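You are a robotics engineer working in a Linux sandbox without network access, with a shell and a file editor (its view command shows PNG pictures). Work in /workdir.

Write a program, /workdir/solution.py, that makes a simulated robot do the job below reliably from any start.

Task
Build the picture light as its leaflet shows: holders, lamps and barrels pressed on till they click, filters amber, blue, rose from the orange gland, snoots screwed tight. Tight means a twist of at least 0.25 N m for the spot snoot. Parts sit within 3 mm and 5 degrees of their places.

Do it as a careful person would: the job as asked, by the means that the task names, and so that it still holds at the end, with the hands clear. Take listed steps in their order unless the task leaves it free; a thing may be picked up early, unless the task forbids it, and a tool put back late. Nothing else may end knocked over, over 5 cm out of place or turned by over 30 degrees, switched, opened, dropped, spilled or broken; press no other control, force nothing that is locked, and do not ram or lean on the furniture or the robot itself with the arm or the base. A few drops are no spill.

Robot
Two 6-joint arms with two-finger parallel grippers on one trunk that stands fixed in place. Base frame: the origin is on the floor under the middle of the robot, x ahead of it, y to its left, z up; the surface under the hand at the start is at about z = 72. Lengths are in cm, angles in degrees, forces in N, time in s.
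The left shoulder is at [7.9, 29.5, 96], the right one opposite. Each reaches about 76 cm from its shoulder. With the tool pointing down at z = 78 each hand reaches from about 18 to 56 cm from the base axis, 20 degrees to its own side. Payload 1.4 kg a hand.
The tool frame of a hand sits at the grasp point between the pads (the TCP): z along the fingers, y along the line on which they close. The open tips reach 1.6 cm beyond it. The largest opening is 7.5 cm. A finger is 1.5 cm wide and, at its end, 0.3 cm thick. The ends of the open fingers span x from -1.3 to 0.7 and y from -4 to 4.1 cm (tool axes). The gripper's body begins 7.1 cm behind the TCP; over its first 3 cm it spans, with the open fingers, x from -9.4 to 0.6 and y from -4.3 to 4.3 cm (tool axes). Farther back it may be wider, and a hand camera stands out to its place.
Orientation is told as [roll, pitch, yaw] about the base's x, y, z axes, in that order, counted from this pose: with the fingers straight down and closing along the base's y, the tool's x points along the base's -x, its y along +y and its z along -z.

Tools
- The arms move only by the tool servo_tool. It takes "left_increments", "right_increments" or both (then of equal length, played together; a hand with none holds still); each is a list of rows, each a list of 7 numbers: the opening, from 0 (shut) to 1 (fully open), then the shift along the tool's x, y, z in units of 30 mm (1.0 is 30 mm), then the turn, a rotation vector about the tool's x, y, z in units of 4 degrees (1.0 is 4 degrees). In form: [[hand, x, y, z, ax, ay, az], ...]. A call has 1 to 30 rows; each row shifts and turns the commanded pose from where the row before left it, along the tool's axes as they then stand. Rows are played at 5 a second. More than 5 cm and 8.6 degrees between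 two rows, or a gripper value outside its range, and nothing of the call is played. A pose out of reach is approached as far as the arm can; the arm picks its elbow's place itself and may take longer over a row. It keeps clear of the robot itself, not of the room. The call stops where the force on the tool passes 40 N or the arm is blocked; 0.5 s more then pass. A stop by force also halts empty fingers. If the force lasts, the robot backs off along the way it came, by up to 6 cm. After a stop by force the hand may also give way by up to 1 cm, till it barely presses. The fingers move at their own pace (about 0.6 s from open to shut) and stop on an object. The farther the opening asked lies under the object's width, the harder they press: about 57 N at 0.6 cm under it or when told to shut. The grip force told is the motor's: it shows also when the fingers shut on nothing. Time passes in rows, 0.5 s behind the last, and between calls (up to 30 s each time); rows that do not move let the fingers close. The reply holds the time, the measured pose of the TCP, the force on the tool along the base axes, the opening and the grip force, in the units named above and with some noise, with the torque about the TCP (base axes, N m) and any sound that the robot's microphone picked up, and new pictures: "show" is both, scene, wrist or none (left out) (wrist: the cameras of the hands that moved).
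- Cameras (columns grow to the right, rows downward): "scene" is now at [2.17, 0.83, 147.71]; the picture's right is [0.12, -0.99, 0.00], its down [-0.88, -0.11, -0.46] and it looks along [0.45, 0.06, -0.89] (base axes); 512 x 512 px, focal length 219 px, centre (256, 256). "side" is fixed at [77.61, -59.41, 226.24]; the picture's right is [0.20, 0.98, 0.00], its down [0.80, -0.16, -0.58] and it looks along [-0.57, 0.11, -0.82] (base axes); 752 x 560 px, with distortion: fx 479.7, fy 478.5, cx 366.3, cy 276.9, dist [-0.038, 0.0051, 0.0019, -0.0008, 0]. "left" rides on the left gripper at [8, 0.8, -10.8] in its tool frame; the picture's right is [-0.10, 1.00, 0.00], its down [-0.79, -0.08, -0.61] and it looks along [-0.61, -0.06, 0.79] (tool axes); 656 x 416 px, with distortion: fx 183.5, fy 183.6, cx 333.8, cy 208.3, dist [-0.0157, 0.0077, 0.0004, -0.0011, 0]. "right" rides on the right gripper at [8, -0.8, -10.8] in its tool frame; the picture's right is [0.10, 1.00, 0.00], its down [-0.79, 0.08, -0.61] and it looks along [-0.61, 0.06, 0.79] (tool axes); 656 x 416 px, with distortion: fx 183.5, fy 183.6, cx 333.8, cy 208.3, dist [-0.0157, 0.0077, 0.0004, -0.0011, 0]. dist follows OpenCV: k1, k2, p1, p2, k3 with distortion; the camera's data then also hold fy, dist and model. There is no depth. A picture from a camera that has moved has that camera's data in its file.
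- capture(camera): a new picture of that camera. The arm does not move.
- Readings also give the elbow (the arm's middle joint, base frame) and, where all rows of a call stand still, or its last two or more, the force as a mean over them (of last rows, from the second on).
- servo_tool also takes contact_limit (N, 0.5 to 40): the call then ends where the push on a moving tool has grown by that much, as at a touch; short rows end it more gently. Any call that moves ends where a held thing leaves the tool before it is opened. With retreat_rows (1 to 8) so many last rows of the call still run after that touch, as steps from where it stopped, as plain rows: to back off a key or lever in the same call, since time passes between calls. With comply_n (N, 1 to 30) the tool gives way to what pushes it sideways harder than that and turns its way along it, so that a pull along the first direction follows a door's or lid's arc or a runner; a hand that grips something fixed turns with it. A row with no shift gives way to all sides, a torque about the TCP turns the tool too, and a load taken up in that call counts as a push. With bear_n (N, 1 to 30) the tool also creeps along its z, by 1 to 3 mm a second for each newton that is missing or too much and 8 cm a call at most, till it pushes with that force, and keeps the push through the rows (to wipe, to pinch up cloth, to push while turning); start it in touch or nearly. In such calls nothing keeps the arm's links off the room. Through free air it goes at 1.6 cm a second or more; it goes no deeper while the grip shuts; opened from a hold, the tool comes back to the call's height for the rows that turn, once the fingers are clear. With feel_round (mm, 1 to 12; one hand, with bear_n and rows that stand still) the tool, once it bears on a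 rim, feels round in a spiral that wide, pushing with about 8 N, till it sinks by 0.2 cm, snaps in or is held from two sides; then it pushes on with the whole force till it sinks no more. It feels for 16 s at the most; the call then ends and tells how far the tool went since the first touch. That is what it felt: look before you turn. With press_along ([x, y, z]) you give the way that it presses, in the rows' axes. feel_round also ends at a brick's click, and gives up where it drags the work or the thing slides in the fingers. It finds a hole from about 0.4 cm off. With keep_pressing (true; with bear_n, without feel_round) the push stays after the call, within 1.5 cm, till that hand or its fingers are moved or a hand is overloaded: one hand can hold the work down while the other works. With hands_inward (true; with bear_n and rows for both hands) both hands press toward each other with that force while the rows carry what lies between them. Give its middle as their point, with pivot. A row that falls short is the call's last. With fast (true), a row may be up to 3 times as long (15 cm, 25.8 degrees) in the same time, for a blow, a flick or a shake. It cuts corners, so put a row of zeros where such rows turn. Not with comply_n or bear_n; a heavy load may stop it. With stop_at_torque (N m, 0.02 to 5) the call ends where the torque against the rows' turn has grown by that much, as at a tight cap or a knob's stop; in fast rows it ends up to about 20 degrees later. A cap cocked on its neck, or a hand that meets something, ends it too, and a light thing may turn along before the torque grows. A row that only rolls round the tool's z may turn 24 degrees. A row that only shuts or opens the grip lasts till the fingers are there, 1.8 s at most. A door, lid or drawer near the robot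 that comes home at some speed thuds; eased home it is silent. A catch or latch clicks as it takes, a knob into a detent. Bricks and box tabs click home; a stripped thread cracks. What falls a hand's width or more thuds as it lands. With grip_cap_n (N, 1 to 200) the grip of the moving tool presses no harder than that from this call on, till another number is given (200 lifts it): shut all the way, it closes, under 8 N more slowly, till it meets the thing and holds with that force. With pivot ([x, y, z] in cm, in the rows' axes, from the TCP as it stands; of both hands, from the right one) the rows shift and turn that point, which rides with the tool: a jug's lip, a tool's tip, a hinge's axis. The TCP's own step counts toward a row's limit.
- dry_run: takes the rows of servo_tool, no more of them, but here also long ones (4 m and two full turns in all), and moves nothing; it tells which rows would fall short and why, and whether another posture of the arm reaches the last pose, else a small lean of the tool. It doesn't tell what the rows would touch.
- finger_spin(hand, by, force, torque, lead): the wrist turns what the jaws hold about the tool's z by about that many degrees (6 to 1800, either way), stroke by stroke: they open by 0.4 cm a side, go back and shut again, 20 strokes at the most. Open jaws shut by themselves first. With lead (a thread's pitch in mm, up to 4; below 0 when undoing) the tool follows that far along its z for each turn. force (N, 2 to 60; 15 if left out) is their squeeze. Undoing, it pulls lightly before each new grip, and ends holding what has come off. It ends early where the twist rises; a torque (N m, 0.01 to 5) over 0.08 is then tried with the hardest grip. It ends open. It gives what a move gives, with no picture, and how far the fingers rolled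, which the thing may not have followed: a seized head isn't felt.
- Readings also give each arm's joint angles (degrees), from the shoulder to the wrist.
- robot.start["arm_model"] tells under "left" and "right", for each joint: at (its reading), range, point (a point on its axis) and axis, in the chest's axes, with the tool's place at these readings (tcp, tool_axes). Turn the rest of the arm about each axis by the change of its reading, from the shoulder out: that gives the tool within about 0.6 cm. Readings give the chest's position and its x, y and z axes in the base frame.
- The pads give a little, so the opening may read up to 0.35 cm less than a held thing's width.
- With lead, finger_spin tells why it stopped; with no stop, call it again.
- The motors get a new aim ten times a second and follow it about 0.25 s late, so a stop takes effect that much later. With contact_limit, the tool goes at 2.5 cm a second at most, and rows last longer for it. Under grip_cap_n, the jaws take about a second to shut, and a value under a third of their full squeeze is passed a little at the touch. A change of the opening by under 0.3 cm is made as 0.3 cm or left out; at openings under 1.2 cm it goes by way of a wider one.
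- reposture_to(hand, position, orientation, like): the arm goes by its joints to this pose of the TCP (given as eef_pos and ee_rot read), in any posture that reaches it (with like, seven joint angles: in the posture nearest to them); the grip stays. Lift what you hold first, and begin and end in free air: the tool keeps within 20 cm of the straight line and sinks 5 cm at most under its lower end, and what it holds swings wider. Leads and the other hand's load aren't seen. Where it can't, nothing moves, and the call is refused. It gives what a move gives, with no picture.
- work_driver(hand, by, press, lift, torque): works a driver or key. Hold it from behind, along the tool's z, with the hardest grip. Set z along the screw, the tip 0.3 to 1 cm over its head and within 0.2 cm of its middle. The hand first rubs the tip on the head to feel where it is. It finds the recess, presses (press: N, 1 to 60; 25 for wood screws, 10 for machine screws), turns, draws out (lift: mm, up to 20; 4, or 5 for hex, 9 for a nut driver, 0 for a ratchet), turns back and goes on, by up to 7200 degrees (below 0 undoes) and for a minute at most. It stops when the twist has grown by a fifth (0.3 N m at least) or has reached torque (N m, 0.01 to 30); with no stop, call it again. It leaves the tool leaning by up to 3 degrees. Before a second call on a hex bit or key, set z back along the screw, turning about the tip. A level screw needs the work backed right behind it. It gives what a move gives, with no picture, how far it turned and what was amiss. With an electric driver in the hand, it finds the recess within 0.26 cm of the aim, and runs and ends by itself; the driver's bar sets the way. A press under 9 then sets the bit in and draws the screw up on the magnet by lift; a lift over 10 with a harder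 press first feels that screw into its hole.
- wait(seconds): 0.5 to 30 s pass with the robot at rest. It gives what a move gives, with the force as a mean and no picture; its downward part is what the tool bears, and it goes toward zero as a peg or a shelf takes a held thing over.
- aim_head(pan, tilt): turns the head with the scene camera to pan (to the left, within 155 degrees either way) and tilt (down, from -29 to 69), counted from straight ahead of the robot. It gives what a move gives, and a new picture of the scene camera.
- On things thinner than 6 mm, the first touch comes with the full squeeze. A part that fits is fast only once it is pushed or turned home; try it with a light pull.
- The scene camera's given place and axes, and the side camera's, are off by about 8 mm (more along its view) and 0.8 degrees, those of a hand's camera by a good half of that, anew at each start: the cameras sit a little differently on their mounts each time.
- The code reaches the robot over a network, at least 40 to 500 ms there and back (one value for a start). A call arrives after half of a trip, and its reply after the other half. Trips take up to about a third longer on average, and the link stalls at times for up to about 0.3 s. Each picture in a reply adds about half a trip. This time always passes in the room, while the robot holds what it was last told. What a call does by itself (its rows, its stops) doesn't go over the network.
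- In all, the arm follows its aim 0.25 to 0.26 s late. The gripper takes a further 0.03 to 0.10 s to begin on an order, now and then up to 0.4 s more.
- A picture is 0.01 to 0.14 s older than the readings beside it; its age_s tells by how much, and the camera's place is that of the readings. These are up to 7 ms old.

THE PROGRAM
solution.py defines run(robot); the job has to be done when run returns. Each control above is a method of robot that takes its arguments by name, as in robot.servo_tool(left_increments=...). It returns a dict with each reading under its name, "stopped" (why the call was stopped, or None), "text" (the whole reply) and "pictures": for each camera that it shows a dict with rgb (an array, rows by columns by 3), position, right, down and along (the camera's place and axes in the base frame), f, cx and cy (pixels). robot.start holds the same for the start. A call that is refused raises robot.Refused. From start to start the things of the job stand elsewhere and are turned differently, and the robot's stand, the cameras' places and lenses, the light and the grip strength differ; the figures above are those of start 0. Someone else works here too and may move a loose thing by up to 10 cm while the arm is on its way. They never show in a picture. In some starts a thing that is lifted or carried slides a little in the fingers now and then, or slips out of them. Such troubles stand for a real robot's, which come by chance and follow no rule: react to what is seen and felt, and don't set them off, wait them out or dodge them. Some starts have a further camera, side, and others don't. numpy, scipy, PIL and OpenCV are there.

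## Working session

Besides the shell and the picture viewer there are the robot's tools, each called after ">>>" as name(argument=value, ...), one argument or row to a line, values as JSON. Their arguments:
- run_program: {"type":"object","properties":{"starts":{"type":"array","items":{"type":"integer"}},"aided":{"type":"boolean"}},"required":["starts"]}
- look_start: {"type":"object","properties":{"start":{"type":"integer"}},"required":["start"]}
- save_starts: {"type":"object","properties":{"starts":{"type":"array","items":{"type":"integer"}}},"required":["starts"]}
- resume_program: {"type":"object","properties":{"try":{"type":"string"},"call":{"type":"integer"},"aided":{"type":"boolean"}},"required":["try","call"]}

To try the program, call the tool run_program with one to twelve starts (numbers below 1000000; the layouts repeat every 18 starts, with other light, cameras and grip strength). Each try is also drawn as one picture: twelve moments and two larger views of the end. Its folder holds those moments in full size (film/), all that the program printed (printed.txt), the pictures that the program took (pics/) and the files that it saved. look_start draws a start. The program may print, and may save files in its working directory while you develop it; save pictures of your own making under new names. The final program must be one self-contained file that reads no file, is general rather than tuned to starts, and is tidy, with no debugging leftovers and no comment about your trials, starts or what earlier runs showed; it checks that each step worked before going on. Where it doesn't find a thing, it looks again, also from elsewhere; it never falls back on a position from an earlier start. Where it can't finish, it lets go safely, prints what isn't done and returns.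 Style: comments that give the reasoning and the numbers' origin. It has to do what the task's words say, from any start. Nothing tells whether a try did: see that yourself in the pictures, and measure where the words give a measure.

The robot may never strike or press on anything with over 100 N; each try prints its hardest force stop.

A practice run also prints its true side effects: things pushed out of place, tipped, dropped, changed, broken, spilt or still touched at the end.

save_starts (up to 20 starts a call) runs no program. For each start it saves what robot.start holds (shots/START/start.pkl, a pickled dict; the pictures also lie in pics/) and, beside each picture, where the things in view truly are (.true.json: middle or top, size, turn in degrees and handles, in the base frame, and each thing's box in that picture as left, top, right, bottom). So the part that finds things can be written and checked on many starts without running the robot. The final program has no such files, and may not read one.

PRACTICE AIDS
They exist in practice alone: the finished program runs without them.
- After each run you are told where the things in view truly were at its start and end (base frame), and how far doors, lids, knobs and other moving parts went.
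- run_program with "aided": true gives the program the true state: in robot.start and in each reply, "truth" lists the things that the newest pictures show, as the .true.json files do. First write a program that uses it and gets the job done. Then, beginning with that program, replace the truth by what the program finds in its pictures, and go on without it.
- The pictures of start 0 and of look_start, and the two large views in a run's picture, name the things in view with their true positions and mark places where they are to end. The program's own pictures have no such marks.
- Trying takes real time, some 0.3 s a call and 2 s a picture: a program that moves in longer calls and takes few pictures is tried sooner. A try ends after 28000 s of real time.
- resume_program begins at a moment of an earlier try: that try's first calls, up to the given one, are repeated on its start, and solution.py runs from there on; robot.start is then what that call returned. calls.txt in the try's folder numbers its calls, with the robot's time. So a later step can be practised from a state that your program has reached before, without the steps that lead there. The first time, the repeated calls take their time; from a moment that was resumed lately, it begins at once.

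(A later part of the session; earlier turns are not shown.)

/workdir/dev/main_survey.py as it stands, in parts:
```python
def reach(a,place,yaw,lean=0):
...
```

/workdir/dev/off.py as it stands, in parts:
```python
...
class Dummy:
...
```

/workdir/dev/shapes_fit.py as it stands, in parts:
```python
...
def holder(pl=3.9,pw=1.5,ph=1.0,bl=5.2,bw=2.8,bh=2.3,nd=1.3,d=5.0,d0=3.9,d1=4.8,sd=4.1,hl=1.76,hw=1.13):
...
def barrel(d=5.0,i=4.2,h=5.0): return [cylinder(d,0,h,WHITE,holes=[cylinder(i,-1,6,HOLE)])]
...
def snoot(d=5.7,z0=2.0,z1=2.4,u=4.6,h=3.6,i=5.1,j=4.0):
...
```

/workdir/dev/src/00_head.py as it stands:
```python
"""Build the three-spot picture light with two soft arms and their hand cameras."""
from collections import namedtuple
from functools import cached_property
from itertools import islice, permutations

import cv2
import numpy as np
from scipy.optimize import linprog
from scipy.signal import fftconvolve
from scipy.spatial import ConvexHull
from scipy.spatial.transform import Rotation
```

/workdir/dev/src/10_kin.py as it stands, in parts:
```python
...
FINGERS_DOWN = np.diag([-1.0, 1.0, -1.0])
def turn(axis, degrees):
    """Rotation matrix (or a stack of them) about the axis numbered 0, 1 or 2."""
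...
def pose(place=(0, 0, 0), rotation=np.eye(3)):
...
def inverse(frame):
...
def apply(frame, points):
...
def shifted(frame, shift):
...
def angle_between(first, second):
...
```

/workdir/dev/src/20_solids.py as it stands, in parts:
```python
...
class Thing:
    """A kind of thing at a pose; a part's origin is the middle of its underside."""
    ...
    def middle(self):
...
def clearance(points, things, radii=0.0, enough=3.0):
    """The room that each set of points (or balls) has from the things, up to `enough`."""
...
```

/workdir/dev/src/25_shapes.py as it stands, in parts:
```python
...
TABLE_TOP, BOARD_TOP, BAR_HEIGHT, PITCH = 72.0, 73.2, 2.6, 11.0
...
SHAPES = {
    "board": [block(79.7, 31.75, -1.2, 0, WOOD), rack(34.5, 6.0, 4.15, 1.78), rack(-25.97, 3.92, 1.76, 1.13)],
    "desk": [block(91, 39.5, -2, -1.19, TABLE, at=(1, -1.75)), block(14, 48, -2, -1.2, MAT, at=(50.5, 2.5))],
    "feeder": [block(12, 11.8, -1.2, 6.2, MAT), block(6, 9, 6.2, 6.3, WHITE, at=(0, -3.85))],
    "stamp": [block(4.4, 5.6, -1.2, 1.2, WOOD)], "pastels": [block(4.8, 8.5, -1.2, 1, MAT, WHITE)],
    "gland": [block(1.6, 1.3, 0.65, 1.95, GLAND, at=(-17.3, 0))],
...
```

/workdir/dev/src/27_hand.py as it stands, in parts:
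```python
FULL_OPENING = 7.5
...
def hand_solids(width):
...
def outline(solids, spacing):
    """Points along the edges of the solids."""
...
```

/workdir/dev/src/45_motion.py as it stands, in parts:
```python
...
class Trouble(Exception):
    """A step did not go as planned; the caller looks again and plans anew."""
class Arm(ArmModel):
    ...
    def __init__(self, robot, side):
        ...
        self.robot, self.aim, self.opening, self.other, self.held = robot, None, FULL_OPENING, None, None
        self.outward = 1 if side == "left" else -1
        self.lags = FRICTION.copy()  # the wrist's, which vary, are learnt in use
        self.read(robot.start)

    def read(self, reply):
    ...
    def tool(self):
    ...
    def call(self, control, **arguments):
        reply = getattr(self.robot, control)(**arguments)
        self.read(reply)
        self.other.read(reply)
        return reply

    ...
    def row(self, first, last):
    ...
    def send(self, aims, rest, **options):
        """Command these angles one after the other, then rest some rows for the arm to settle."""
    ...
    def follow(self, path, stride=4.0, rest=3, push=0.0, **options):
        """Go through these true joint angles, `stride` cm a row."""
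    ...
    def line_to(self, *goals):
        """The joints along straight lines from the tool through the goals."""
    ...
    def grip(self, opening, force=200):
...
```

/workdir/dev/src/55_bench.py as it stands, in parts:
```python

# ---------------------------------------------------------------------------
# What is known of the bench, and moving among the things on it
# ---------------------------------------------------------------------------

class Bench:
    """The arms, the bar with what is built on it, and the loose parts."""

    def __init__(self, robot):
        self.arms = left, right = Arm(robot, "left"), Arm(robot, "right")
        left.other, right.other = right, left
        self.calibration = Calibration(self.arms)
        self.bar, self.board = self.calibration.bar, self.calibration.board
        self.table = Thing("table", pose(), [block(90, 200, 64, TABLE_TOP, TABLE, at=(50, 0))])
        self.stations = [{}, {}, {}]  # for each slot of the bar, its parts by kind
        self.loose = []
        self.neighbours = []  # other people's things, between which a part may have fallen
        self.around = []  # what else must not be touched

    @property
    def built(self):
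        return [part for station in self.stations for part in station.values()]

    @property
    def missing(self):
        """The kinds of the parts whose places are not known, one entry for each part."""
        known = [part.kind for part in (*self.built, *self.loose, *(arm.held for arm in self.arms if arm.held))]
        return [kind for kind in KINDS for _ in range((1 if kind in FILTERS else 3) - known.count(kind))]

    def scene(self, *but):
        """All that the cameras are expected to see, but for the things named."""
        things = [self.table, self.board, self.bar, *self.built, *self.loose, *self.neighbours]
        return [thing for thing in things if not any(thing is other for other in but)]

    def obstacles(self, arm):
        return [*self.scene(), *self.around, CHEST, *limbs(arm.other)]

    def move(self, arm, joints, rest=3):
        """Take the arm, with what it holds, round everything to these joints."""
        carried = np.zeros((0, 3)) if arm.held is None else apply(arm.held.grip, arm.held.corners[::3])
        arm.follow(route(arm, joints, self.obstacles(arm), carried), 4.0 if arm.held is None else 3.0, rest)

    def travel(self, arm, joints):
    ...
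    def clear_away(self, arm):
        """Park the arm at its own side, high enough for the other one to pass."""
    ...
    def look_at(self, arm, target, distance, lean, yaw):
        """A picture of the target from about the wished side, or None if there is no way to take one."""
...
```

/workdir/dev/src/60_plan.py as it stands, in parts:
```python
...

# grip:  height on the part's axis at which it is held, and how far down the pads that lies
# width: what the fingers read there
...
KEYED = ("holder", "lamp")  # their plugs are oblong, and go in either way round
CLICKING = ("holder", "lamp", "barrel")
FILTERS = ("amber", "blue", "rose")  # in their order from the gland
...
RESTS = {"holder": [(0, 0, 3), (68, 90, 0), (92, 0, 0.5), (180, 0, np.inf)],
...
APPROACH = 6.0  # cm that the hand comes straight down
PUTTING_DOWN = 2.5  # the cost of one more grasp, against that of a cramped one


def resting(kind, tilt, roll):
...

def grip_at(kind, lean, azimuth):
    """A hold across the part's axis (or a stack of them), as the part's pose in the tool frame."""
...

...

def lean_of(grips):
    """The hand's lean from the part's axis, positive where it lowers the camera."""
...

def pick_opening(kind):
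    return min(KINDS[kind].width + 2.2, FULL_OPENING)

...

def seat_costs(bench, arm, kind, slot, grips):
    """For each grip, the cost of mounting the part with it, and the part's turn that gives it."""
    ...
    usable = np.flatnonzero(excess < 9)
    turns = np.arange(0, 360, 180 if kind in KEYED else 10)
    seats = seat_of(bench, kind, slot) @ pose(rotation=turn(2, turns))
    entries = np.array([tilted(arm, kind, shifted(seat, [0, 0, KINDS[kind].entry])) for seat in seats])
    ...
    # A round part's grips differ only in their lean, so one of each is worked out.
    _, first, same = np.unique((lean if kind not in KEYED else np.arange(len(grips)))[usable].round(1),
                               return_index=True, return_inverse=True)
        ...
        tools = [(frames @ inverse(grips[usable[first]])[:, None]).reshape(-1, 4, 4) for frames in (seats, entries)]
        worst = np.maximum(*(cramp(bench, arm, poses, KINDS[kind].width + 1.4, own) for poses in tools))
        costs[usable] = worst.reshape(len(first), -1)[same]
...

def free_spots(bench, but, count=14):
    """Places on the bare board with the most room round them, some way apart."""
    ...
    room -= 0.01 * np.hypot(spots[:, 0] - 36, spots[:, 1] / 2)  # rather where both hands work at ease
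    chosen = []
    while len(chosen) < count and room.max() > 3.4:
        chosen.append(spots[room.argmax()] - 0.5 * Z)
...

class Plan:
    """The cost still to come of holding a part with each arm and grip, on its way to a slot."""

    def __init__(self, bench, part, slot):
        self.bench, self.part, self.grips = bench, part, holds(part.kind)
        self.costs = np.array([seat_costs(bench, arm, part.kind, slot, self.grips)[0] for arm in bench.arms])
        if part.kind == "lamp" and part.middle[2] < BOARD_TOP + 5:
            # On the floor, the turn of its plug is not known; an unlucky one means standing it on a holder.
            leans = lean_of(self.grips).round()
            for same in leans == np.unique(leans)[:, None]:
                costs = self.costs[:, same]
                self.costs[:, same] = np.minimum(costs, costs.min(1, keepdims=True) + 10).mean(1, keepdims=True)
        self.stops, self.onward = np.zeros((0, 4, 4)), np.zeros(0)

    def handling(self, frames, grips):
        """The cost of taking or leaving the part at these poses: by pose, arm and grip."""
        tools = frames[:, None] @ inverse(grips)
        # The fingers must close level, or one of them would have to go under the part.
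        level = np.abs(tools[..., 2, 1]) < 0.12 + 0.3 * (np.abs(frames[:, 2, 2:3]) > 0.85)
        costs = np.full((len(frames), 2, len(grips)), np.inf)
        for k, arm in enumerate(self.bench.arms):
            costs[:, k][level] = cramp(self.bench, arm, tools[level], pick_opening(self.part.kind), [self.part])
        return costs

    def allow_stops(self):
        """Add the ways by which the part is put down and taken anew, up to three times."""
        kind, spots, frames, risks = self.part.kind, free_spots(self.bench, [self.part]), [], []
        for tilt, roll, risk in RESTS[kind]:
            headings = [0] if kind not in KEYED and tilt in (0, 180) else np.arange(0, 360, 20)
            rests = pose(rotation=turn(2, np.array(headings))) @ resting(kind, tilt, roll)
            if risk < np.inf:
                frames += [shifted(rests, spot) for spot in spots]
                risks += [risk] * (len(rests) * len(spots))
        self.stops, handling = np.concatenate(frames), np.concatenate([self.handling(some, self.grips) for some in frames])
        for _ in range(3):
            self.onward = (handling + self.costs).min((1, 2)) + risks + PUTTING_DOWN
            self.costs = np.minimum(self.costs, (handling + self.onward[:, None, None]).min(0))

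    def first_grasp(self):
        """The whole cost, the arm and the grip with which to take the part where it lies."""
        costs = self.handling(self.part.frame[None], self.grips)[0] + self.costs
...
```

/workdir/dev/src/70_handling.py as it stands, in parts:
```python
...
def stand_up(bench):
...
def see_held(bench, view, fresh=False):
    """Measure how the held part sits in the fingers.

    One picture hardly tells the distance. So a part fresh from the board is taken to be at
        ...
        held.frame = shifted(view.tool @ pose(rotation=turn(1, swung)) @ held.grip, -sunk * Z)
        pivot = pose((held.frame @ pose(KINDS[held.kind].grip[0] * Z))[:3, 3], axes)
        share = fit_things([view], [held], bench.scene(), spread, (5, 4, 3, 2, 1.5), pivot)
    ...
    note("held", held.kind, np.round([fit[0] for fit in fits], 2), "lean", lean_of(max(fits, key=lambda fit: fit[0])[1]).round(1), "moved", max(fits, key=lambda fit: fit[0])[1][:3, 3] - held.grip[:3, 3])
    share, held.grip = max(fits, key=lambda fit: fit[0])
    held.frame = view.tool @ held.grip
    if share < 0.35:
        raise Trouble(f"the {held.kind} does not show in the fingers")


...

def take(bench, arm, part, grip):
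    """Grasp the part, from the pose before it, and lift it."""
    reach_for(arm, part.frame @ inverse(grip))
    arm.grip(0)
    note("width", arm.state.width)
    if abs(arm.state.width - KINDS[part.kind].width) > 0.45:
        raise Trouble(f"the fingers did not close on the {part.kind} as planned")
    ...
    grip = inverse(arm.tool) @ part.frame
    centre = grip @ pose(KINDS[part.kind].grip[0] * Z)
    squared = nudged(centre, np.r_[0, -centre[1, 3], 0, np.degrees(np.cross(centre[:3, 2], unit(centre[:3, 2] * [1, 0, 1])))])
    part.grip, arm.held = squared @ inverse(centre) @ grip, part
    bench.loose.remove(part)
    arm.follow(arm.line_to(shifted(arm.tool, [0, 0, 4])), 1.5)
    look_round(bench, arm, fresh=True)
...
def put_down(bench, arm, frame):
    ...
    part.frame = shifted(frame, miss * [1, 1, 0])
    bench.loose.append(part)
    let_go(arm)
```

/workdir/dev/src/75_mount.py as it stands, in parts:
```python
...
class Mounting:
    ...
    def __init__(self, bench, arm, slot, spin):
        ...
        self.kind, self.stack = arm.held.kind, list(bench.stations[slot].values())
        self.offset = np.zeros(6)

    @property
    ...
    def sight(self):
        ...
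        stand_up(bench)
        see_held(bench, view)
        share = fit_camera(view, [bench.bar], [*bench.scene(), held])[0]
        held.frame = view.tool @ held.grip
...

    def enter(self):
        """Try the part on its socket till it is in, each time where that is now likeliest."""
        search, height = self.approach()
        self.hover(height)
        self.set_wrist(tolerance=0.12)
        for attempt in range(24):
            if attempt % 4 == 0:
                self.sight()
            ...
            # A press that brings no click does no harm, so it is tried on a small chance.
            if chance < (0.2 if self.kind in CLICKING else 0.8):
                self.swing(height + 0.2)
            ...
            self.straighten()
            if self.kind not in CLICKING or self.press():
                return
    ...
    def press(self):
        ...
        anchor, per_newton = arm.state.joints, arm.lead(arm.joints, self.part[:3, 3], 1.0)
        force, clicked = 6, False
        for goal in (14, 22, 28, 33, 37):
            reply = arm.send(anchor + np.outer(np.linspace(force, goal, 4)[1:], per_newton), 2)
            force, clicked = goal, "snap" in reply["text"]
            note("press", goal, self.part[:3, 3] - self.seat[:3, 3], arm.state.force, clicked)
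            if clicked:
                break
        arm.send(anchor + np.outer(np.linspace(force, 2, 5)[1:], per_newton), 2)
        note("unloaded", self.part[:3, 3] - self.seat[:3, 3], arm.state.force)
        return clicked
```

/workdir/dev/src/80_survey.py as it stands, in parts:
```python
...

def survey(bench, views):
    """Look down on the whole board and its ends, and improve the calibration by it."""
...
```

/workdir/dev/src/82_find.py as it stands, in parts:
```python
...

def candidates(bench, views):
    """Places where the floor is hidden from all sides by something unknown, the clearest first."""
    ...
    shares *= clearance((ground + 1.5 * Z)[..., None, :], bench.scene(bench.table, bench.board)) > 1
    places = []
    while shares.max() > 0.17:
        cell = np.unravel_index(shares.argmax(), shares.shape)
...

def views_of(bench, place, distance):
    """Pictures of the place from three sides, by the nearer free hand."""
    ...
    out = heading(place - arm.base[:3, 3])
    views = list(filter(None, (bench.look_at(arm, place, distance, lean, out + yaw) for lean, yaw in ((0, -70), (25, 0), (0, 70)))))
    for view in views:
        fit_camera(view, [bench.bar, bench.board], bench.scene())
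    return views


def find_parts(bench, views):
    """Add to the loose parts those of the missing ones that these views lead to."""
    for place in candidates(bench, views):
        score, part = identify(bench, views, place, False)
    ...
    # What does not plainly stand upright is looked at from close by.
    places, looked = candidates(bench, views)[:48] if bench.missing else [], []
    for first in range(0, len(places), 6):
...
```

View /workdir/dev/m.png

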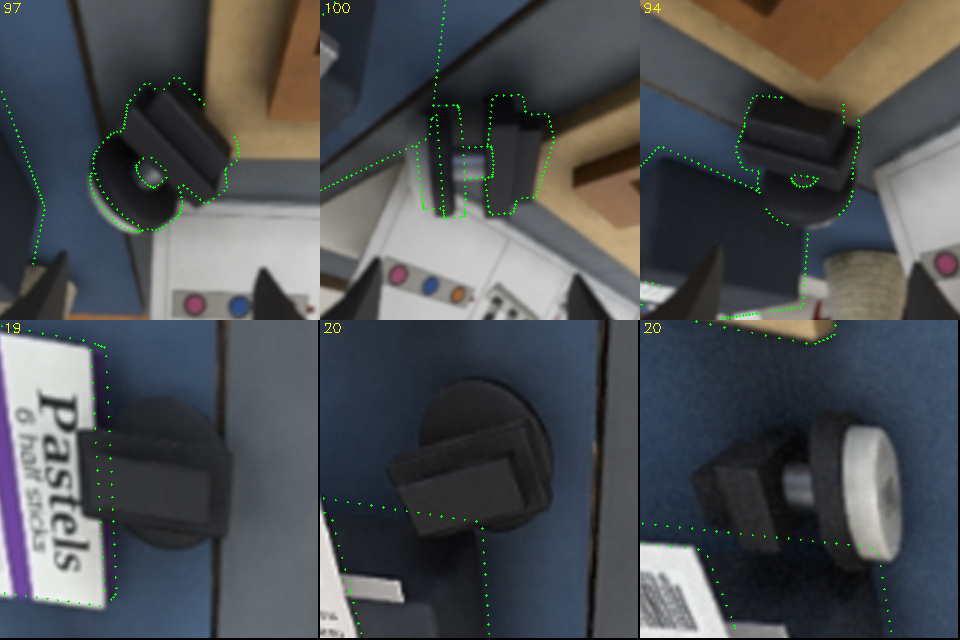

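```bash
cd /workdir; python3 - <<'E'
p='dev/src/60_plan.py';s=open(p).read()
a=s.index('# grip:  height');b=s.index('KEYED = ')
s=s[:a]+'''# A way to hold a part: the fingers close across the z axis of `frame`, from one of the
# azimuths round it. The frame's origin lies `depth` down the pads, which read `width`.
Hold = namedtuple("Hold", "frame depth width azimuths", defaults=[np.arange(0, 360, 10)])
# hold: the one with which the part is mounted
# socket, seat: the part that takes it, and its own underside's height in that part's frame
# entry: how far above its seat its end meets the socket's rim
# tilt:  degrees that its top leans away from the arm as it enters. With one edge low it
#        finds the rim from twice as far off; a peg and a ring need opposite edges low.
# leans: the hand's least and greatest lean at the seat, from the part's axis. Between them
#        the camera sees the socket past the part.
Kind = namedtuple("Kind", "hold socket seat entry tilt leans")
FILTER = Kind(Hold(pose(1.3 * Z), 1.15, 4.6), "barrel", 4.35, 0.6, 0, (0, 35))
KINDS = {"holder": Kind(Hold(pose(4.5 * Z), 0.6, 4.9), "bar", 1.45, 1.15, -4, (0, 50)),
         "lamp": Kind(Hold(pose(3.25 * Z), 0.4, 3.38), "holder", 5.05, 0.5, -3, (-20, 45)),
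         "barrel": Kind(Hold(pose(3.6 * Z), 0.4, 4.88), "holder", 5.0, 0.95, 5, (10, 50)),
         "amber": FILTER, "blue": FILTER, "rose": FILTER,
         "snoot": Kind(Hold(pose(1.4 * Z), 0.6, 5.58), "barrel", 4.2, 0.75, 4, (10, 45))}
# To draw a holder out of a corner: across its foot either way, or from end to end.
SPARE_HOLDS = [Hold(pose(1.85 * Z), 0.8, 5.1, (90, 270)), Hold(pose(1.85 * Z), 0.8, 2.4, (0, 180)),
               Hold(pose(2.975 * Z, turn(0, 90)), 0.4, 5.85, (0, 180))]
'''+s[b:]
a=s.index('def grip_at(');b=s.index('def lean_of(')
s=s[:a]+'''def grip_at(hold, lean, azimuth):
    """The part's pose in the tool frame (or a stack of them) when it is held so."""
    axes = turn(2, azimuth) @ turn(1, -lean) @ FINGERS_DOWN
    return inverse(hold.frame @ pose(-axes @ [-0.3, 0, hold.depth], axes))  # the pads' middle is at x = -0.3


def grips_of(kind, hold):
    azimuth, lean = (grid.ravel() for grid in np.meshgrid(hold.azimuths, np.arange(-175, 180, 10)))
    grips = grip_at(hold, lean, azimuth)
    # No wider piece of the part, such as a holder's foot, may come between the fingers.
    hand = Thing("hand", pose(), hand_solids(hold.width + 0.3))
    return grips[clearance(apply(grips, outline(SHAPES[kind], 1.2) if kind == "holder" else Thing(kind, pose()).corners), [hand]) > 0]


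'''+s[b:]
s=s.replace('''def pick_opening(kind):
    return min(KINDS[kind].width + 2.2, FULL_OPENING)''','''def pick_opening(hold):
    return min(hold.width + 2.2, FULL_OPENING)''').replace('KINDS[kind].width + 1.4','KINDS[kind].hold.width + 1.4')
s=s.replace('def seat_costs(bench, arm, kind, slot, grips):','def seat_costs(bench, arm, kind, slot, grips, keyed=True):')
s=s.replace('''    turns = np.arange(0, 360, 180 if kind in KEYED else 10)
''','''    keyed = keyed and kind in KEYED
    turns = np.arange(0, 360, 180 if keyed else 10)
''').replace('(lean if kind not in KEYED else np.arange(len(grips)))','(np.arange(len(grips)) if keyed else lean)')
s=s.replace('def free_spots(bench, but, count=14)','def free_spots(bench, but, count=10)')
a=s.index('class Plan:')
s=s[:a]+'''class Plan:
    """The cost still to come of holding a part with each arm and grip, on its way to a slot."""

    def __init__(self, bench, part, slot):
        self.bench, self.part, self.hold = bench, part, KINDS[part.kind].hold
        self.grips = grips_of(part.kind, self.hold)
        self.costs = np.array([seat_costs(bench, arm, part.kind, slot, self.grips)[0] for arm in bench.arms])
        leans = lean_of(self.grips).round()
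        self.alike = leans == np.unique(leans)[:, None]
        if part.kind == "lamp" and part.middle[2] < BOARD_TOP + 5:
            # On the floor, the turn of its plug is not known; an unlucky one means standing it on a holder.
            self.pool(lambda costs: np.minimum(costs, costs.min(1, keepdims=True) + STANDING_BY).mean(1))
        self.stops, self.onward = np.zeros((0, 4, 4)), np.zeros(0)

    def pool(self, summary):
        """Give the grips that differ only by a turn of the part one cost."""
        for same in self.alike:
            self.costs[:, same] = summary(self.costs[:, same])[:, None]

    def handling(self, frames, grips, hold, slant=0.4):
        """The cost of taking or leaving the part at these poses: by pose, arm and grip."""
        tools = frames[:, None] @ inverse(grips)
        # Unless the fingers close about level, the upper one comes down on the part.
        slants = np.abs(tools[..., 2, 1])
        level = slants < slant
        costs = np.full((len(frames), 2, len(grips)), np.inf)
        for k, arm in enumerate(self.bench.arms):
            costs[:, k][level] = cramp(self.bench, arm, tools[level], pick_opening(hold), [self.part]) + (slants[level] / 0.25)**2
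        return costs

    def allow_stops(self):
        """Add the ways by which the part is put down and taken anew, up to three times."""
        kind, spots, frames, risks = self.part.kind, free_spots(self.bench, [self.part]), [], []
        for tilt, roll, risk in RESTS[kind]:
            headings = [0] if kind not in KEYED and tilt in (0, 180) else np.arange(0, 360 if tilt else 180, 22.5)
            rests = pose(rotation=turn(2, np.array(headings))) @ resting(kind, tilt, roll)
            if risk < np.inf:
                frames += [shifted(rests, spot) for spot in spots]
                risks += [risk] * (len(rests) * len(spots))
        self.stops = np.concatenate(frames)
        handling = np.concatenate([self.handling(some, self.grips, self.hold, 0.05) for some in frames])
        for _ in range(3):
            self.onward = (handling + self.costs).min((1, 2)) + risks + PUTTING_DOWN
            self.costs = np.minimum(self.costs, (handling + self.onward[:, None, None]).min(0))
            if kind != "holder":
                self.pool(lambda costs: costs.min(1))

    def first_grasp(self):
        """The whole cost, and the arm, hold and grip with which to take the part where it lies."""
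        options = []
        for hold in [self.hold, *SPARE_HOLDS * (self.part.kind == "holder" and len(self.stops) > 0)]:
            grips = self.grips if hold is self.hold else grips_of(self.part.kind, hold)
            picks = self.handling(self.part.frame[None], grips, hold)[0]
            costs = picks + self.costs if hold is self.hold else np.full(picks.shape, np.inf)
            if self.part.kind == "holder" and len(self.stops):
                # Its grips that do not close level on a stop have not been weighed yet.
                for k in np.argsort(picks.min(0))[:min(np.isfinite(picks.min(0)).sum(), 30)]:
                    onward = self.handling(self.stops, grips[[k]], hold)[..., 0] + self.onward[:, None]
                    costs[:, k] = np.minimum(costs[:, k], picks[:, k] + onward.min(0) + 1)
            side, k = np.unravel_index(costs.argmin(), costs.shape)
            options.append((costs.min(), self.bench.arms[side], hold, grips[k]))
        return min(options, key=lambda option: option[0])

    def best_stop(self, arm):
        """The cost and the pose of the best place for the arm to put the part down, as it now holds it."""
        if not len(self.stops):
            self.allow_stops()
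        # What is round rests at any turn about its axis, and so does a lamp on its side.
        spins = pose(rotation=turn(2, np.arange(0, 360, 180 if self.part.kind == "holder" else 10)))
        costs = self.handling(self.stops, self.part.grip @ spins, self.part.hold)[:, self.bench.arms.index(arm)]
        totals = costs + np.minimum(self.onward, 99)[:, None]
        stop, k = np.unravel_index(totals.argmin(), totals.shape)
        return totals.min(), self.stops[stop] @ inverse(spins[k])
'''
s=s.replace('''PUTTING_DOWN = 2.5  # the cost of one more grasp, against that of a cramped one
''','''# The cost of one more grasp, and of standing a lamp on a holder for it, against that of a cramped grasp.
PUTTING_DOWN, STANDING_BY = 2.5, 10
''')
open(p,'w').write(s)

p='dev/src/70_handling.py';s=open(p).read()
s=s.replace('(held.frame @ pose(KINDS[held.kind].grip[0] * Z))[:3, 3]','(held.frame @ held.hold.frame)[:3, 3]')
s=s.replace('KINDS[part.kind].width','part.hold.width').replace('centre = grip @ pose(KINDS[part.kind].grip[0] * Z)','centre = grip @ part.hold.frame')
open(p,'w').write(s)
E
cat > dev/t35.py <<'E'
exec(open('/workdir/dev/off.py').read())
import time
for n in map(int,sys.argv[1:]):
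    ROBOT[0]=Dummy(0);_,B,order=undump('/workdir/runs/033_start%d/found.ck'%n);o=[];t0=time.time()
    for kind in ('holder','lamp'):
        for p in [p for p in B.loose if p.kind==kind]:
            if kind=='lamp' and p.middle[1]<-30: continue
            cs=[Plan(B,p,s).first_grasp()[0] for s in range(3)]
            if min(cs)>5:
                t1=time.time();pl=Plan(B,p,int(np.argmin(cs)) if min(cs)<99 else 2*(kind=='holder'));pl.allow_stops();c,a,h,g=pl.first_grasp()
                o.append('%s(%.0f,%.0f t%.0f) %.0f>%.0f %s%.0f w%.1f %.0fs'%(kind[:3],*p.middle[:2],angle_between(p.frame[:3,2],Z),min(cs),c,a.side[0],lean_of(g),h.width,time.time()-t1))
        for s in range(3): B.stations[s][kind]=Thing(kind,seat_of(B,kind,s))
        B.loose=[p for p in B.loose if p.kind!=kind]
    print(n%18,' | '.join(o),'T%.0f'%(time.time()-t0),flush=True)
E
export OMP_NUM_THREADS=1; python3 dev/t35.py 36 39 43 & python3 dev/t35.py 42 44 37 40; wait
```

```text
6 hol(64,-45 t80) inf>14 r105 w5.1 7s T12
0 hol(41,-38 t68) inf>6 r-65 w4.9 19s T31
8 hol(19,-7 t0) inf>7 r-35 w4.9 16s | lam(28,31 t68) inf>7 l75 w3.4 2s T29
1 lam(31,46 t68) inf>9 l105 w3.4 2s T12
3 hol(42,-27 t67) inf>6 r-75 w4.9 10s | hol(61,-44 t92) inf>14 r-105 w4.9 9s | lam(51,22 t68) inf>8 l-75 w3.4 2s T28
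4 lam(43,26 t68) inf>7 l75 w3.4 2s T12
7 hol(66,-37 t68) inf>6 r-35 w4.9 10s T17
```

```bash
cd /workdir; grep -h "|" runs/030_start0/out.txt runs/031_start0/out.txt | cut -d'|' -f2 | cut -c1-150 | sort | uniq -c | sort -rn | head -6
python3 - <<'E'
import re
def sub(p,*pairs):
    s=open('dev/src/'+p).read()
    for a,b in pairs:
        assert a in s,(p,a); s=s.replace(a,b)
    open('dev/src/'+p,'w').write(s)
s=open('dev/src/60_plan.py').read()
a=s.index('    def handling(self');b=s.index('    def allow_stops')
s=s[:a]+s[b:]
s=s.replace('class Plan:','''def handling(bench, part, frames, grips, hold, slant=0.4):
    """The cost of taking or leaving the part at these poses: by pose, arm and grip."""
    tools = frames[:, None] @ inverse(grips)
    # Unless the fingers close about level, the upper one comes down on the part.
    slants = np.abs(tools[..., 2, 1])
    level = slants < slant
    costs = np.full((len(frames), 2, len(grips)), np.inf)
    for k, arm in enumerate(bench.arms):
        costs[:, k][level] = cramp(bench, arm, tools[level], pick_opening(hold), [part]) + (slants[level] / 0.25)**2
    return costs


class Plan:''')
open('dev/src/60_plan.py','w').write(s)
sub('60_plan.py',('self.handling(','handling(self.bench, self.part, '),
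 ('handling = np.concatenate([handling','moves = np.concatenate([handling'),('(handling + self.costs)','(moves + self.costs)'),('(handling + self.onward','(moves + self.onward'),
 ('''on its way to a slot."""''','''on its way to a slot.

    With no slot, the part is only to get to an open place.
    """'''),
 ('''self.bench, self.part, self.hold = bench, part, KINDS[part.kind].hold''','''self.bench, self.part, self.slot, self.hold = bench, part, slot, KINDS[part.kind].hold'''),
 ('''        self.costs = np.array([seat_costs(bench, arm, part.kind, slot, self.grips)[0] for arm in bench.arms])
''','''        self.costs = np.full((2, len(self.grips)), np.inf) if slot is None else \\
            np.array([seat_costs(bench, arm, part.kind, slot, self.grips)[0] for arm in bench.arms])
'''),
 ('''            self.onward = (moves + self.costs).min((1, 2)) + risks + PUTTING_DOWN
''','''            later = moves + (0 if self.slot is None else self.costs)
            self.onward = later.min((1, 2)) + risks + PUTTING_DOWN
'''),
 ('''    chosen = []
    while len(chosen) < count''','''    along, behind, _ = apply(inverse(bench.bar.frame), spots).T
    room[(np.abs(along) < 21) & (behind > 0)] = 0  # the light will grow in front of these
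    chosen = []
    while len(chosen) < count'''))
sub('45_motion.py',('''        reply = getattr(self.robot, control)(**arguments)
''','''        reply = getattr(self.robot, control)(**arguments)
        self.clicks += "snap" in reply["text"]
'''),('''        self.outward = 1 if side == "left" else -1
''','''        self.outward, self.clicks = 1 if side == "left" else -1, 0
'''))
sub('70_handling.py',('''    """Measure how the held part sits in the fingers.
''','''    """Measure how the held part sits in the fingers. Tells whether it shows there.
'''),('''    share, held.grip = max(fits, key=lambda fit: fit[0])
    held.frame = view.tool @ held.grip
    if share < 0.35:
        raise Trouble(f"the {held.kind} does not show in the fingers")
''','''    share, grip = max(fits, key=lambda fit: fit[0])
    held.grip = grip if share > 0.35 else held.grip
    held.frame = view.tool @ held.grip
    return share > 0.35
'''),('''def take(bench, arm, part, grip):
    """Grasp the part, from the pose before it, and lift it."""
    reach_for''','''def recognise(bench, view, part):
    """Fit the part anew where it lies, give or take a centimetre. Returns how well it shows."""
    others, before = [Thing("desk", bench.board.frame), *bench.scene(part)], part.frame
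    shifts = lattice(1, 0.08)
    scores = edge_match([view], part, others, shifts) - 0.05 * np.linalg.norm(shifts, axis=1)
    part.frame = shifted(part.frame, shifts[scores.argmax()])
    round_and_upright = part.kind != "holder" and abs(part.frame[2, 2]) > 0.99
    fit_things([view], [part], others, (*LYING[:5], 0.01 if round_and_upright else LYING[5]), (5, 4, 3, 2, 1.5))
    note("seen", edge_match([view], part, others, np.zeros((1, 3))).round(2), part.frame[:3, 3] - before[:3, 3], to_vector(part.frame[:3, :3] @ before[:3, :3].T))
    return edge_match([view], part, others, np.zeros((1, 3)))[0]


def take(bench, arm, part, hold, grip, least_score):
    """Go to the part, see that it is still there, grasp it and lift it."""
    part.hold, arm.opening = hold, pick_opening(hold)
    bench.travel(arm, backward(arm.base, shifted(part.frame @ inverse(grip), APPROACH * Z)))
    bench.last_place = part.middle
    score = recognise(bench, look_round(bench, arm), part)
    # Till it is safe in the fingers, the part counts as missing.
    bench.loose.remove(part)
    if score < least_score:
        raise Trouble(f"the {part.kind} is not where it was")
    reach_for'''),('''    bench.loose.remove(part)
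    arm.follow(arm.line_to(shifted(arm.tool, [0, 0, 4])), 1.5)''','''    arm.follow(arm.line_to(shifted(arm.tool, [0, 0, 4])), 1.5)'''),
 ('''    bench.loose.append(part)
    let_go(arm)''','''    bench.loose.append(part)
    let_go(arm)
    if recognise(bench, look_round(bench, arm), part) < 0.45:
        bench.loose.remove(part)
        bench.last_place = part.middle
        raise Trouble(f"the {part.kind} did not stay as it was put down")'''))
sub('55_bench.py',('''        self.around = []  # what else must not be touched
''','''        self.around = []  # what else must not be touched
        self.last_place = None  # where a part that goes missing was last known to be
'''))
sub('75_mount.py',('''        self.offset = np.zeros(6)
''','''        self.offset, self.clicks = np.zeros(6), arm.clicks
'''),('''        see_held(bench, view)
''','''        if not see_held(bench, view):
            raise Trouble(f"the {held.kind} does not show in the fingers")
'''),('''    def enter(self):
        """Try the part on its socket till it is in, each time where that is now likeliest."""
''','''    def enter(self, fix=True):
        """Try the part on its socket till it is in, each time where that is now likeliest."""
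        fix = fix and self.kind in CLICKING
'''),('(0.2 if self.kind in CLICKING else 0.8)','(0.2 if fix else 0.8)'),('if self.kind not in CLICKING or self.press():','if not fix or self.press():'),
('''            self.hover(height)
        raise''','''            self.hover(height)
            if self.depth > KINDS[self.kind].entry - 0.3:
                return  # it stays down against the pull, so it has caught unheard
        raise'''),
('''        force, clicked = 6, False
        for goal in (14, 22, 28, 33, 37):
            reply = arm.send(anchor + np.outer(np.linspace(force, goal, 4)[1:], per_newton), 2)
            force, clicked = goal, "snap" in reply["text"]
            note("press", goal, self.part[:3, 3] - self.seat[:3, 3], arm.state.force, clicked)
            if clicked:
                break
''','''        force = 6
        for goal in (14, 22, 28, 33, 37):
            arm.send(anchor + np.outer(np.linspace(force, goal, 4)[1:], per_newton), 2)
            force = goal
            note("press", goal, self.part[:3, 3] - self.seat[:3, 3], arm.state.force, arm.clicks > self.clicks)
            if arm.clicks > self.clicks:
                break
'''),('        return clicked\n','        return arm.clicks > self.clicks\n'))
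s=open('dev/src/80_survey.py').read();a=s.index('def survey(')
s=s[:a]+'''def overview(bench, aslant=0):
    """Pictures down on the whole board and its ends, one by one."""
    for arm in bench.arms[::-1]:
        for aside, ahead, lean, yaw in OVERVIEW[:6 if arm.side == "left" else 8]:
            target = apply(bench.board.frame, np.array([[-aside * arm.outward, ahead, 0]]))[0]
            view = bench.look_at(arm, target, 27, lean, yaw * arm.outward + aslant)
            if view:
                yield view


def survey(bench, views):
    """Add an overview to the pictures, and improve the calibration by it."""
    bench.around = [*surroundings(bench.board), Thing("unseen", bench.board.frame, [block(130, 40, 0, 8.5, UNKNOWN)])]
    for view in overview(bench):
        views.append(view)
        bench.calibration.refine(views, (5, 3, 2), [bench.bar, bench.board])
    bench.calibration.refine(views, (2, 1.5), [bench.bar, bench.board])
    bench.around = surroundings(bench.board)
'''
open('dev/src/80_survey.py','w').write(s)
sub('82_find.py',('def candidates(bench, views):','def candidates(bench, views, near=None):'),
('''    places = []
    while shares''','''    shares *= near is None or np.linalg.norm(ground[..., :2] - near[:2], axis=-1) < 15
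    places = []
    while shares'''),('def find_parts(bench, views):','def find_parts(bench, views, near=None):'),('in candidates(bench, views):','in candidates(bench, views, near):'),('candidates(bench, views)[:48]','candidates(bench, views, near)[:48]'),
('''    views = list(filter(None, (bench.look_at(arm, place, distance, lean, out + yaw) for lean, yaw in ((0, -70), (25, 0), (0, 70)))))
    for view in views:
        fit_camera(view, [bench.bar, bench.board], bench.scene())
    return views
''','''    return fitted(bench, (bench.look_at(arm, place, distance, lean, out + yaw) for lean, yaw in ((0, -70), (25, 0), (0, 70))))
'''),('def views_of(','''def fitted(bench, views):
    views = list(filter(None, views))
    for view in views:
        fit_camera(view, [bench.bar, bench.board], bench.scene())
    return views


def views_of('''))
open('dev/src/82_find.py','a').write('''

def on_socket(bench, views, kind, slot):
    """A part of this kind as it would lie on or in its socket, and how well the views show it there."""
    guesses = [Thing(kind, shifted(seat_of(bench, kind, slot), share * KINDS[kind].entry * Z)) for share in (0, 0.5, 1)]
    part = best_guesses(views, guesses, bench.scene(), lattice(1, 0.1))[0][1]
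    fit_things(views, [part], bench.scene(), (0.3, 0.3, 0.3, 3, 3, 3), (3, 2, 1.5))
    return edge_match(views, part, bench.scene(), lattice(0.1, 0.1), apart=True)[0], part


def find_again(bench, kind, slots, aslant):
    """Look for a missing part: first round its last known place, then everywhere."""
    count, near = bench.missing.count(kind), bench.last_place
    if near is not None:
        views = views_of(bench, np.r_[near[:2], BOARD_TOP + 3], 27)
        for slot in slots:
            score, part = on_socket(bench, views, kind, slot)
            note("on socket?", slot, round(score, 2))
            if score > SURE and kind in bench.missing:
                bench.loose.append(part)
        find_parts(bench, views, near)
    if bench.missing.count(kind) == count:
        find_parts(bench, fitted(bench, overview(bench, aslant)))
''')
open('dev/src/77_screw.py','w').write('''

class Screwing:
    """Turns a snoot that sits on its barrel till it is tight.

    Its thread is right-handed and three turns long. A far snoot is reached only with the hand
    leaning, so the strokes go about the snoot's axis and not about the tool's.
    """

    HOLD = KINDS["snoot"].hold
    OPENING = HOLD.width + 1.4
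    TIGHT = 0.38  # N m over the twist of free turning: the 0.25 asked, and more than the reading's error

    def __init__(self, bench, slot):
        self.bench, self.snoot, self.free_twists = bench, bench.stations[slot]["snoot"], [0.09]
        stand_up(bench)
        swings, options = np.arange(-130, 131, 10), []
        for self.arm in bench.arms:
            for self.lean in range(-30, 51, 5):
                costs = cramp(bench, self.arm, self.tools(swings), self.OPENING, bench.stations[slot].values())
                # Long strokes are quicker. Their last 10 degrees are kept for drawing tight.
                options += [(costs[low:high + 1].max() + 30 / (high - low - 1), self.arm, self.lean, swings[high], swings[low + 1])
                            for low in range(len(swings)) for high in range(low + 3, min(low + 14, len(swings)))]
        cost, self.arm, self.lean, self.first, self.last = min(options, key=lambda option: option[0])
        note("sweep", round(cost, 1), self.arm.side, self.lean, self.first, self.last)
        if cost == np.inf:
            raise Trouble("no hand has room to turn the snoot")

    @property
    def outward(self):
        return heading(self.snoot.frame[:3, 3] - self.arm.base[:3, 3])

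    @property
    def swing(self):
        return wrapped(heading(self.arm.tool[:3, 1]) - 90 - self.outward)

    @property
    def twist(self):
        """What resists the turn about the snoot's axis, in N m."""
        state, lever = self.arm.state, self.arm.tool[:3, 3] - self.snoot.frame[:3, 3]
        return state.torque[2] + np.cross(lever, state.force)[2] / 100

    def tools(self, swings):
        return pose(self.snoot.frame[:3, 3] + 0.15 * Z) @ inverse(grip_at(self.HOLD, self.lean, self.outward + swings))

    def swing_to(self, goal, pace, **options):
        """Take the hand round the snoot, `pace` degrees a row."""
        swings = np.linspace(self.swing, goal, int(abs(goal - self.swing) / 7.5) + 2)[1:]
        self.arm.follow(list(backward(self.arm.base, self.tools(swings))), pace / 2, rest=2, **options)

    def grasp_at(self, swing):
        if self.arm.state.grip > 5:
            self.arm.grip(self.OPENING)
        self.swing_to(swing, 8)
        self.arm.grip(0)
        if abs(self.arm.state.width - self.HOLD.width) > 0.4:
            raise Trouble("the fingers did not close on the snoot")

    def draw_tight(self):
        """Turn on in small steps, and tell whether the twist comes."""
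        twists = []
        for goal in self.swing - 1.5 * np.arange(1, 8):
            self.swing_to(goal, 1.5, push=5)
            twists.append(self.twist - np.median(self.free_twists))
            if min(twists[-2:]) > self.TIGHT and len(twists) > 1:
                break
        note("draw", np.round(twists, 2), tr(self.arm, self.snoot.frame[:3, 3]))
        # Where the barrel turns along in its holder first, the twist stays lower.
        return np.mean(twists[-2:]) > 0.28

    def stroke(self):
        """One stroke clockwise. Tells whether the snoot then holds."""
        self.grasp_at(self.first)
        start, holds = self.swing, False
        while not holds and self.swing > self.last + 4:
            try:
                # A stop comes 0.25 s late, so the last half turn goes slowly.
                self.swing_to(self.last, 8 if self.snoot.turned + start - self.last < 950 else 2, push=5, stop_at_torque=0.2)
                self.free_twists.append(self.twist)
                break
            except Trouble:
                holds = self.draw_tight()
        self.snoot.turned += start - self.swing
        note("stroke", round(self.snoot.turned), round(self.twist, 2), self.arm.state.force, tr(self.arm, self.snoot.frame[:3, 3]))
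        return holds

    def undo(self):
        while self.snoot.turned > -60:
            self.grasp_at(self.last)
            self.swing_to(self.first, 8, stop_at_torque=0.8)
            self.snoot.turned -= self.first - self.last

    def tighten(self):
        """Tells whether the snoot came tight; if not, it is left loose on its barrel."""
        arm, holds = self.arm, False
        arm.opening = FULL_OPENING
        self.bench.travel(arm, backward(arm.base, shifted(self.tools(self.first), APPROACH * Z)))
        look_round(self.bench, arm)
        reach_for(arm, self.tools(self.first))
        while not holds and self.snoot.turned < 1700:
            holds = self.stroke()
        if holds and self.snoot.turned < 800:  # it has jammed askew
            self.undo()
            holds = False
        self.snoot.fast = holds
        self.swing_to(self.swing + 1, 1)
        let_go(arm)
        return holds
''')
open('dev/src/90_main.py','w').write('''

# ---------------------------------------------------------------------------
# The job
# ---------------------------------------------------------------------------

EASY = 4  # up to this cost, no better way is looked for


def back_off(bench):
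    """After trouble: learn whether the hands still hold their parts, and raise them."""
    for arm in bench.arms:
        if arm.held and abs(arm.state.width - arm.held.hold.width) > 0.5:
            bench.last_place, arm.held = arm.tool[:3, 3], None
        if not arm.held and arm.state.grip > 5:
            arm.grip(arm.state.width + 2)
        if arm_room(arm, arm.joints, arm.state.width, bench.scene(), enough=6) < 5:
            with suppress(Trouble):
                arm.follow(arm.line_to(shifted(arm.tool, APPROACH * Z)), 1.0, contact_limit=25)


class Stage:
    """One step of the leaflet: a part of this kind goes on at each of the slots."""

    def __init__(self, bench, kind, slots):
        self.bench, self.kind, self.all_slots = bench, kind, slots
        self.plan, self.spare, self.troubles = None, {}, 0

    @property
    def slots(self):
        return [slot for slot in self.all_slots if self.kind not in self.bench.stations[slot]]

    @property
    def unfinished(self):
        stations = self.bench.stations
        return [slot for slot in self.all_slots if slot in self.slots or not stations[slot][self.kind].fast]

    def fetch(self, plan):
        """Take up the part of this plan."""
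        cost, arm, hold, grip = plan.first_grasp()
        if cost > EASY:
            plan.allow_stops()
            cost, arm, hold, grip = plan.first_grasp()
        note("FETCH", self.kind, plan.part.middle, "tilt", int(angle_between(plan.part.frame[:3, 2], Z)), "slot", plan.slot, arm.side, "cost", round(cost, 1), "lean", lean_of(grip).round(), "width", hold.width)
        if cost == np.inf:
            self.bench.loose.remove(plan.part)
            self.bench.last_place = plan.part.middle
            raise Trouble(f"no hand can get at the {self.kind}")
        self.plan = plan
        # A part that is found at its place again and again is there, though it shows badly.
        take(self.bench, arm, plan.part, hold, grip, 0.42 - 0.04 * self.troubles)

    def choose(self):
        """Share out the parts among the slots, and begin with the easiest."""
        parts = [part for part in self.bench.loose if part.kind == self.kind]
        plans = [{slot: Plan(self.bench, part, slot) for slot in self.slots} for part in parts]
        costs = [{slot: min(plan.first_grasp()[0], 12) for slot, plan in own.items()} for own in plans]
        totals = {slots: sum(own[slot] for own, slot in zip(costs, slots)) for slots in permutations(self.slots, len(parts))}
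        best = min(totals, key=totals.get)
        k = min(range(len(parts)), key=lambda k: costs[k][best[k]])
        self.spare = {slot: min(total for slots, total in totals.items() if slots[k] == slot) - costs[k][slot]
                      for slot in self.slots}
        return plans[k][best[k]]

    def best_seat(self, arm, keyed):
        """The cost, slot and turn with which the held part is best mounted, minding the other parts."""
        seats = [(*(values[0] for values in seat_costs(self.bench, arm, self.kind, slot, arm.held.grip[None], keyed)), slot)
                 for slot in self.slots]
        return min(seats, key=lambda seat: seat[0] + self.spare[seat[2]])

    def set_aside(self, arm, limit=np.inf):
        """Put the held part down, unless that costs more than the limit."""
        cost, frame = self.plan.best_stop(arm)
        note("stop?", round(cost, 1), round(limit, 1), frame[:3, 3], int(angle_between(frame[:3, 2], Z)))
        if cost < limit:
            put_down(self.bench, arm, frame)
        return cost < limit

    def deliver(self, arm):
        """Mount the held part, or put it down where it can be taken better."""
        bench, part = self.bench, arm.held
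        cost, spin, slot = self.best_seat(arm, self.kind == "holder")
        cost = cost if part.hold is self.plan.hold and part.tries < 2 else np.inf
        if cost > EASY and self.set_aside(arm, cost):
            return
        if cost == np.inf:
            raise Trouble(f"the {self.kind} can be neither mounted nor put down")
        part.tries += 1
        if self.kind == "lamp":
            see_plug(bench, arm)
            if self.best_seat(arm, True)[0] > cost + STANDING_BY:
                # With its pins in a holder's slot it stands safely, to be taken from another side.
                mounting = Mounting(bench, arm, slot, spin)
                mounting.enter(fix=False)
                part.frame = shifted(mounting.seat, KINDS["lamp"].entry * Z)
                bench.loose.append(part)
                let_go(arm)
                return
            cost, spin, slot = self.best_seat(arm, True)
        note("MOUNT", self.kind, slot, "cost", round(cost, 1), "spin", spin)
        mounting = Mounting(bench, arm, slot, spin)
        mounting.enter()
        part.frame, part.fast, part.turned = mounting.seat, self.kind in CLICKING, 0
        bench.stations[slot][self.kind] = part
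        let_go(arm)

    def finish(self, slot):
        """Screw a snoot tight, or see that a filter lies in its barrel; if not, it is mounted anew."""
        bench, station = self.bench, self.bench.stations[slot]
        if self.kind == "snoot":
            if not Screwing(bench, slot).tighten():
                bench.loose.append(station.pop("snoot"))
                raise Trouble("the snoot did not take its thread")
            return
        views = views_of(bench, station[self.kind].middle, 17)
        del station[self.kind]
        fit_things(views, list(station.values()), bench.scene(), (0.12, 0.12, 0.04, 1.5, 1.5, 1.5), (4, 3, 2, 1.5),
                   station["holder"].frame @ pose(0.6 * Z))
        score, part = on_socket(bench, views, self.kind, slot)
        off = inverse(station["barrel"].frame @ pose(FILTER.seat * Z)) @ part.frame
        note("filter", round(score, 2), off[:3, 3], angle_between(off[:3, 2], Z).round(1))
        part.fast = score > FOUND and np.linalg.norm(off[:3, 3]) < 0.25 and angle_between(off[:3, 2], Z) < 4
        if part.fast:
            station[self.kind] = part
            return
        bench.loose += [part] * int(score > FOUND)
        bench.last_place = part.middle
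        raise Trouble(f"the {self.kind} filter does not lie in its barrel")

    def step(self):
        bench = self.bench
        holding = [arm for arm in bench.arms if arm.held]
        placed = [slot for slot in self.unfinished if slot not in self.slots]
        if holding:
            self.deliver(holding[0])
        elif placed:
            self.finish(placed[0])
        elif self.kind in bench.missing and (bench.last_place is not None or bench.missing.count(self.kind) == len(self.slots)):
            find_again(bench, self.kind, self.slots, (0, 40, -40)[self.troubles % 3])
            bench.last_place = None
            if bench.missing.count(self.kind) == len(self.slots):
                raise Trouble(f"no {self.kind} was found")
        else:
            self.fetch(self.choose())

    def carry_out(self):
        for _ in range(20 * len(self.all_slots)):
            if not self.unfinished or self.troubles > 3 + 2 * len(self.all_slots):
                break
            try:
                self.step()
            except Trouble as trouble:
                note("TROUBLE", trouble)
                self.troubles += 1
                back_off(self.bench)
            after_step(self)
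        return not self.unfinished


def clear_behind(bench):
    """Bring forward the parts that the growing light would put out of reach."""
    def ease(part):
        hold = KINDS[part.kind].hold
        return handling(bench, part, part.frame[None], grips_of(part.kind, hold), hold).min()

    for part in [part for part in bench.loose if part.kind != "holder"]:
        now = ease(part)
        for slot, station in enumerate(bench.stations):
            for kind in list(KINDS)[:list(KINDS).index(part.kind) + 1]:
                station[kind] = Thing(kind, seat_of(bench, kind, slot))
        later = ease(part)
        bench.stations = [{}, {}, {}]
        if later > max(now + 2, EASY):
            stage = Stage(bench, part.kind, [])
            try:
                stage.fetch(Plan(bench, part, None))
            except Trouble:
                back_off(bench)
            empty_hands(stage)


def empty_hands(stage):
    """Put down what a hand holds: at a good place if that works, else wherever it comes to rest."""
    for arm in stage.bench.arms:
        for _ in range(3):
            try:
                if arm.held:
                    stage.set_aside(arm)
            except Trouble:
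                back_off(stage.bench)


def prepare(bench):
    """Find everything; returns the leaflet's steps."""
    TAG[0] = "cal"
    views = calibrate(bench)
    TAG[0] = "survey"
    survey(bench, views)
    TAG[0] = "close"; pickle.dump(bench.calibration.numbers, open("cal.pkl", "wb"))
    order = find_gland(bench, views)
    find_neighbours(bench, views)
    find_parts(bench, views)
    if bench.missing:
        find_parts(bench, fitted(bench, overview(bench, 40)) + views)
    TAG[0] = None; compare(bench); checkpoint("found", order)
    return order


def stages_for(bench, order):
    return [Stage(bench, kind, [order[FILTERS.index(kind)]] if kind in FILTERS else order) for kind in KINDS]
''')
sub('00_head.py',('from functools','from contextlib import suppress\nfrom functools'))
sub('70_handling.py',('part.hold, arm.opening = hold, pick_opening(hold)','part.hold, part.tries, arm.opening = hold, 0, pick_opening(hold)'))
E
cat >> dev/xdo.py <<'E'
STOP=[None]
def after_step(stage):
    B=stage.bench;n=sum(p.fast for p in B.built)
    if not any(a.held for a in B.arms) and n!=getattr(B,'nck',0):
        B.nck=n;note('TRUTH',truth_near(LOG[-1]['rep'],B.built[-1].frame[:3,3],0,stage.kind));checkpoint('n%d'%n,B.order)
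def job(robot,B,order,upto=7):
    if order is None: order=prepare(B)
    B.order=order
    if not B.built: clear_behind(B)
    for st in stages_for(B,order)[:upto]:
        if not st.carry_out(): note('GAVE UP',st.kind);empty_hands(st);return
    for a in B.arms: B.clear_away(a)
    note('ALL DONE')
E
cat > dev/go.sh <<'E'
#!/bin/bash
# go.sh [upto] [resume]
(cat /workdir/dev/xdo.py; echo "RESUME=${2:-None}"; echo "def main(robot,B,S): job(robot,B,S,${1:-7})") | /workdir/dev/mk.sh
E
chmod +x dev/go.sh; dev/go.sh 7 "'033_start36/found'"; python3 -m pyflakes solution.py | head
```

```text
      2  servo_tool heard: snap
python3.13: No module named pyflakes
```

```bash
cd /workdir; echo "Bench.last_place=None;Arm.clicks=0" >> dev/xdo.py; dev/go.sh 7 "'033_start36/found'"; cat > dev/undef.py <<'E'
import ast,builtins,sys
t=ast.parse(open(sys.argv[1]).read());d=set(dir(builtins));u=set();top=set()
for n in ast.walk(t):
    if isinstance(n,ast.Name): (u if isinstance(n.ctx,ast.Load) else d).add(n.id)
    elif isinstance(n,(ast.FunctionDef,ast.ClassDef)): d.add(n.name);top.add(n.name)
    elif isinstance(n,ast.arg): d.add(n.arg)
    elif isinstance(n,ast.alias): d.add(n.asname or n.name);top.add(n.asname or n.name)
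    elif isinstance(n,ast.ExceptHandler): d.add(n.name)
    elif isinstance(n,ast.Attribute): u.add('.'+n.attr)
print('undefined',[x for x in u-d if x[0]!='.'])
if len(sys.argv)>2: print('unused',[x for x in d-set(dir(builtins))-u if x and '.'+x not in u])
E
python3 dev/undef.py solution.py
```

```text
undefined []
```

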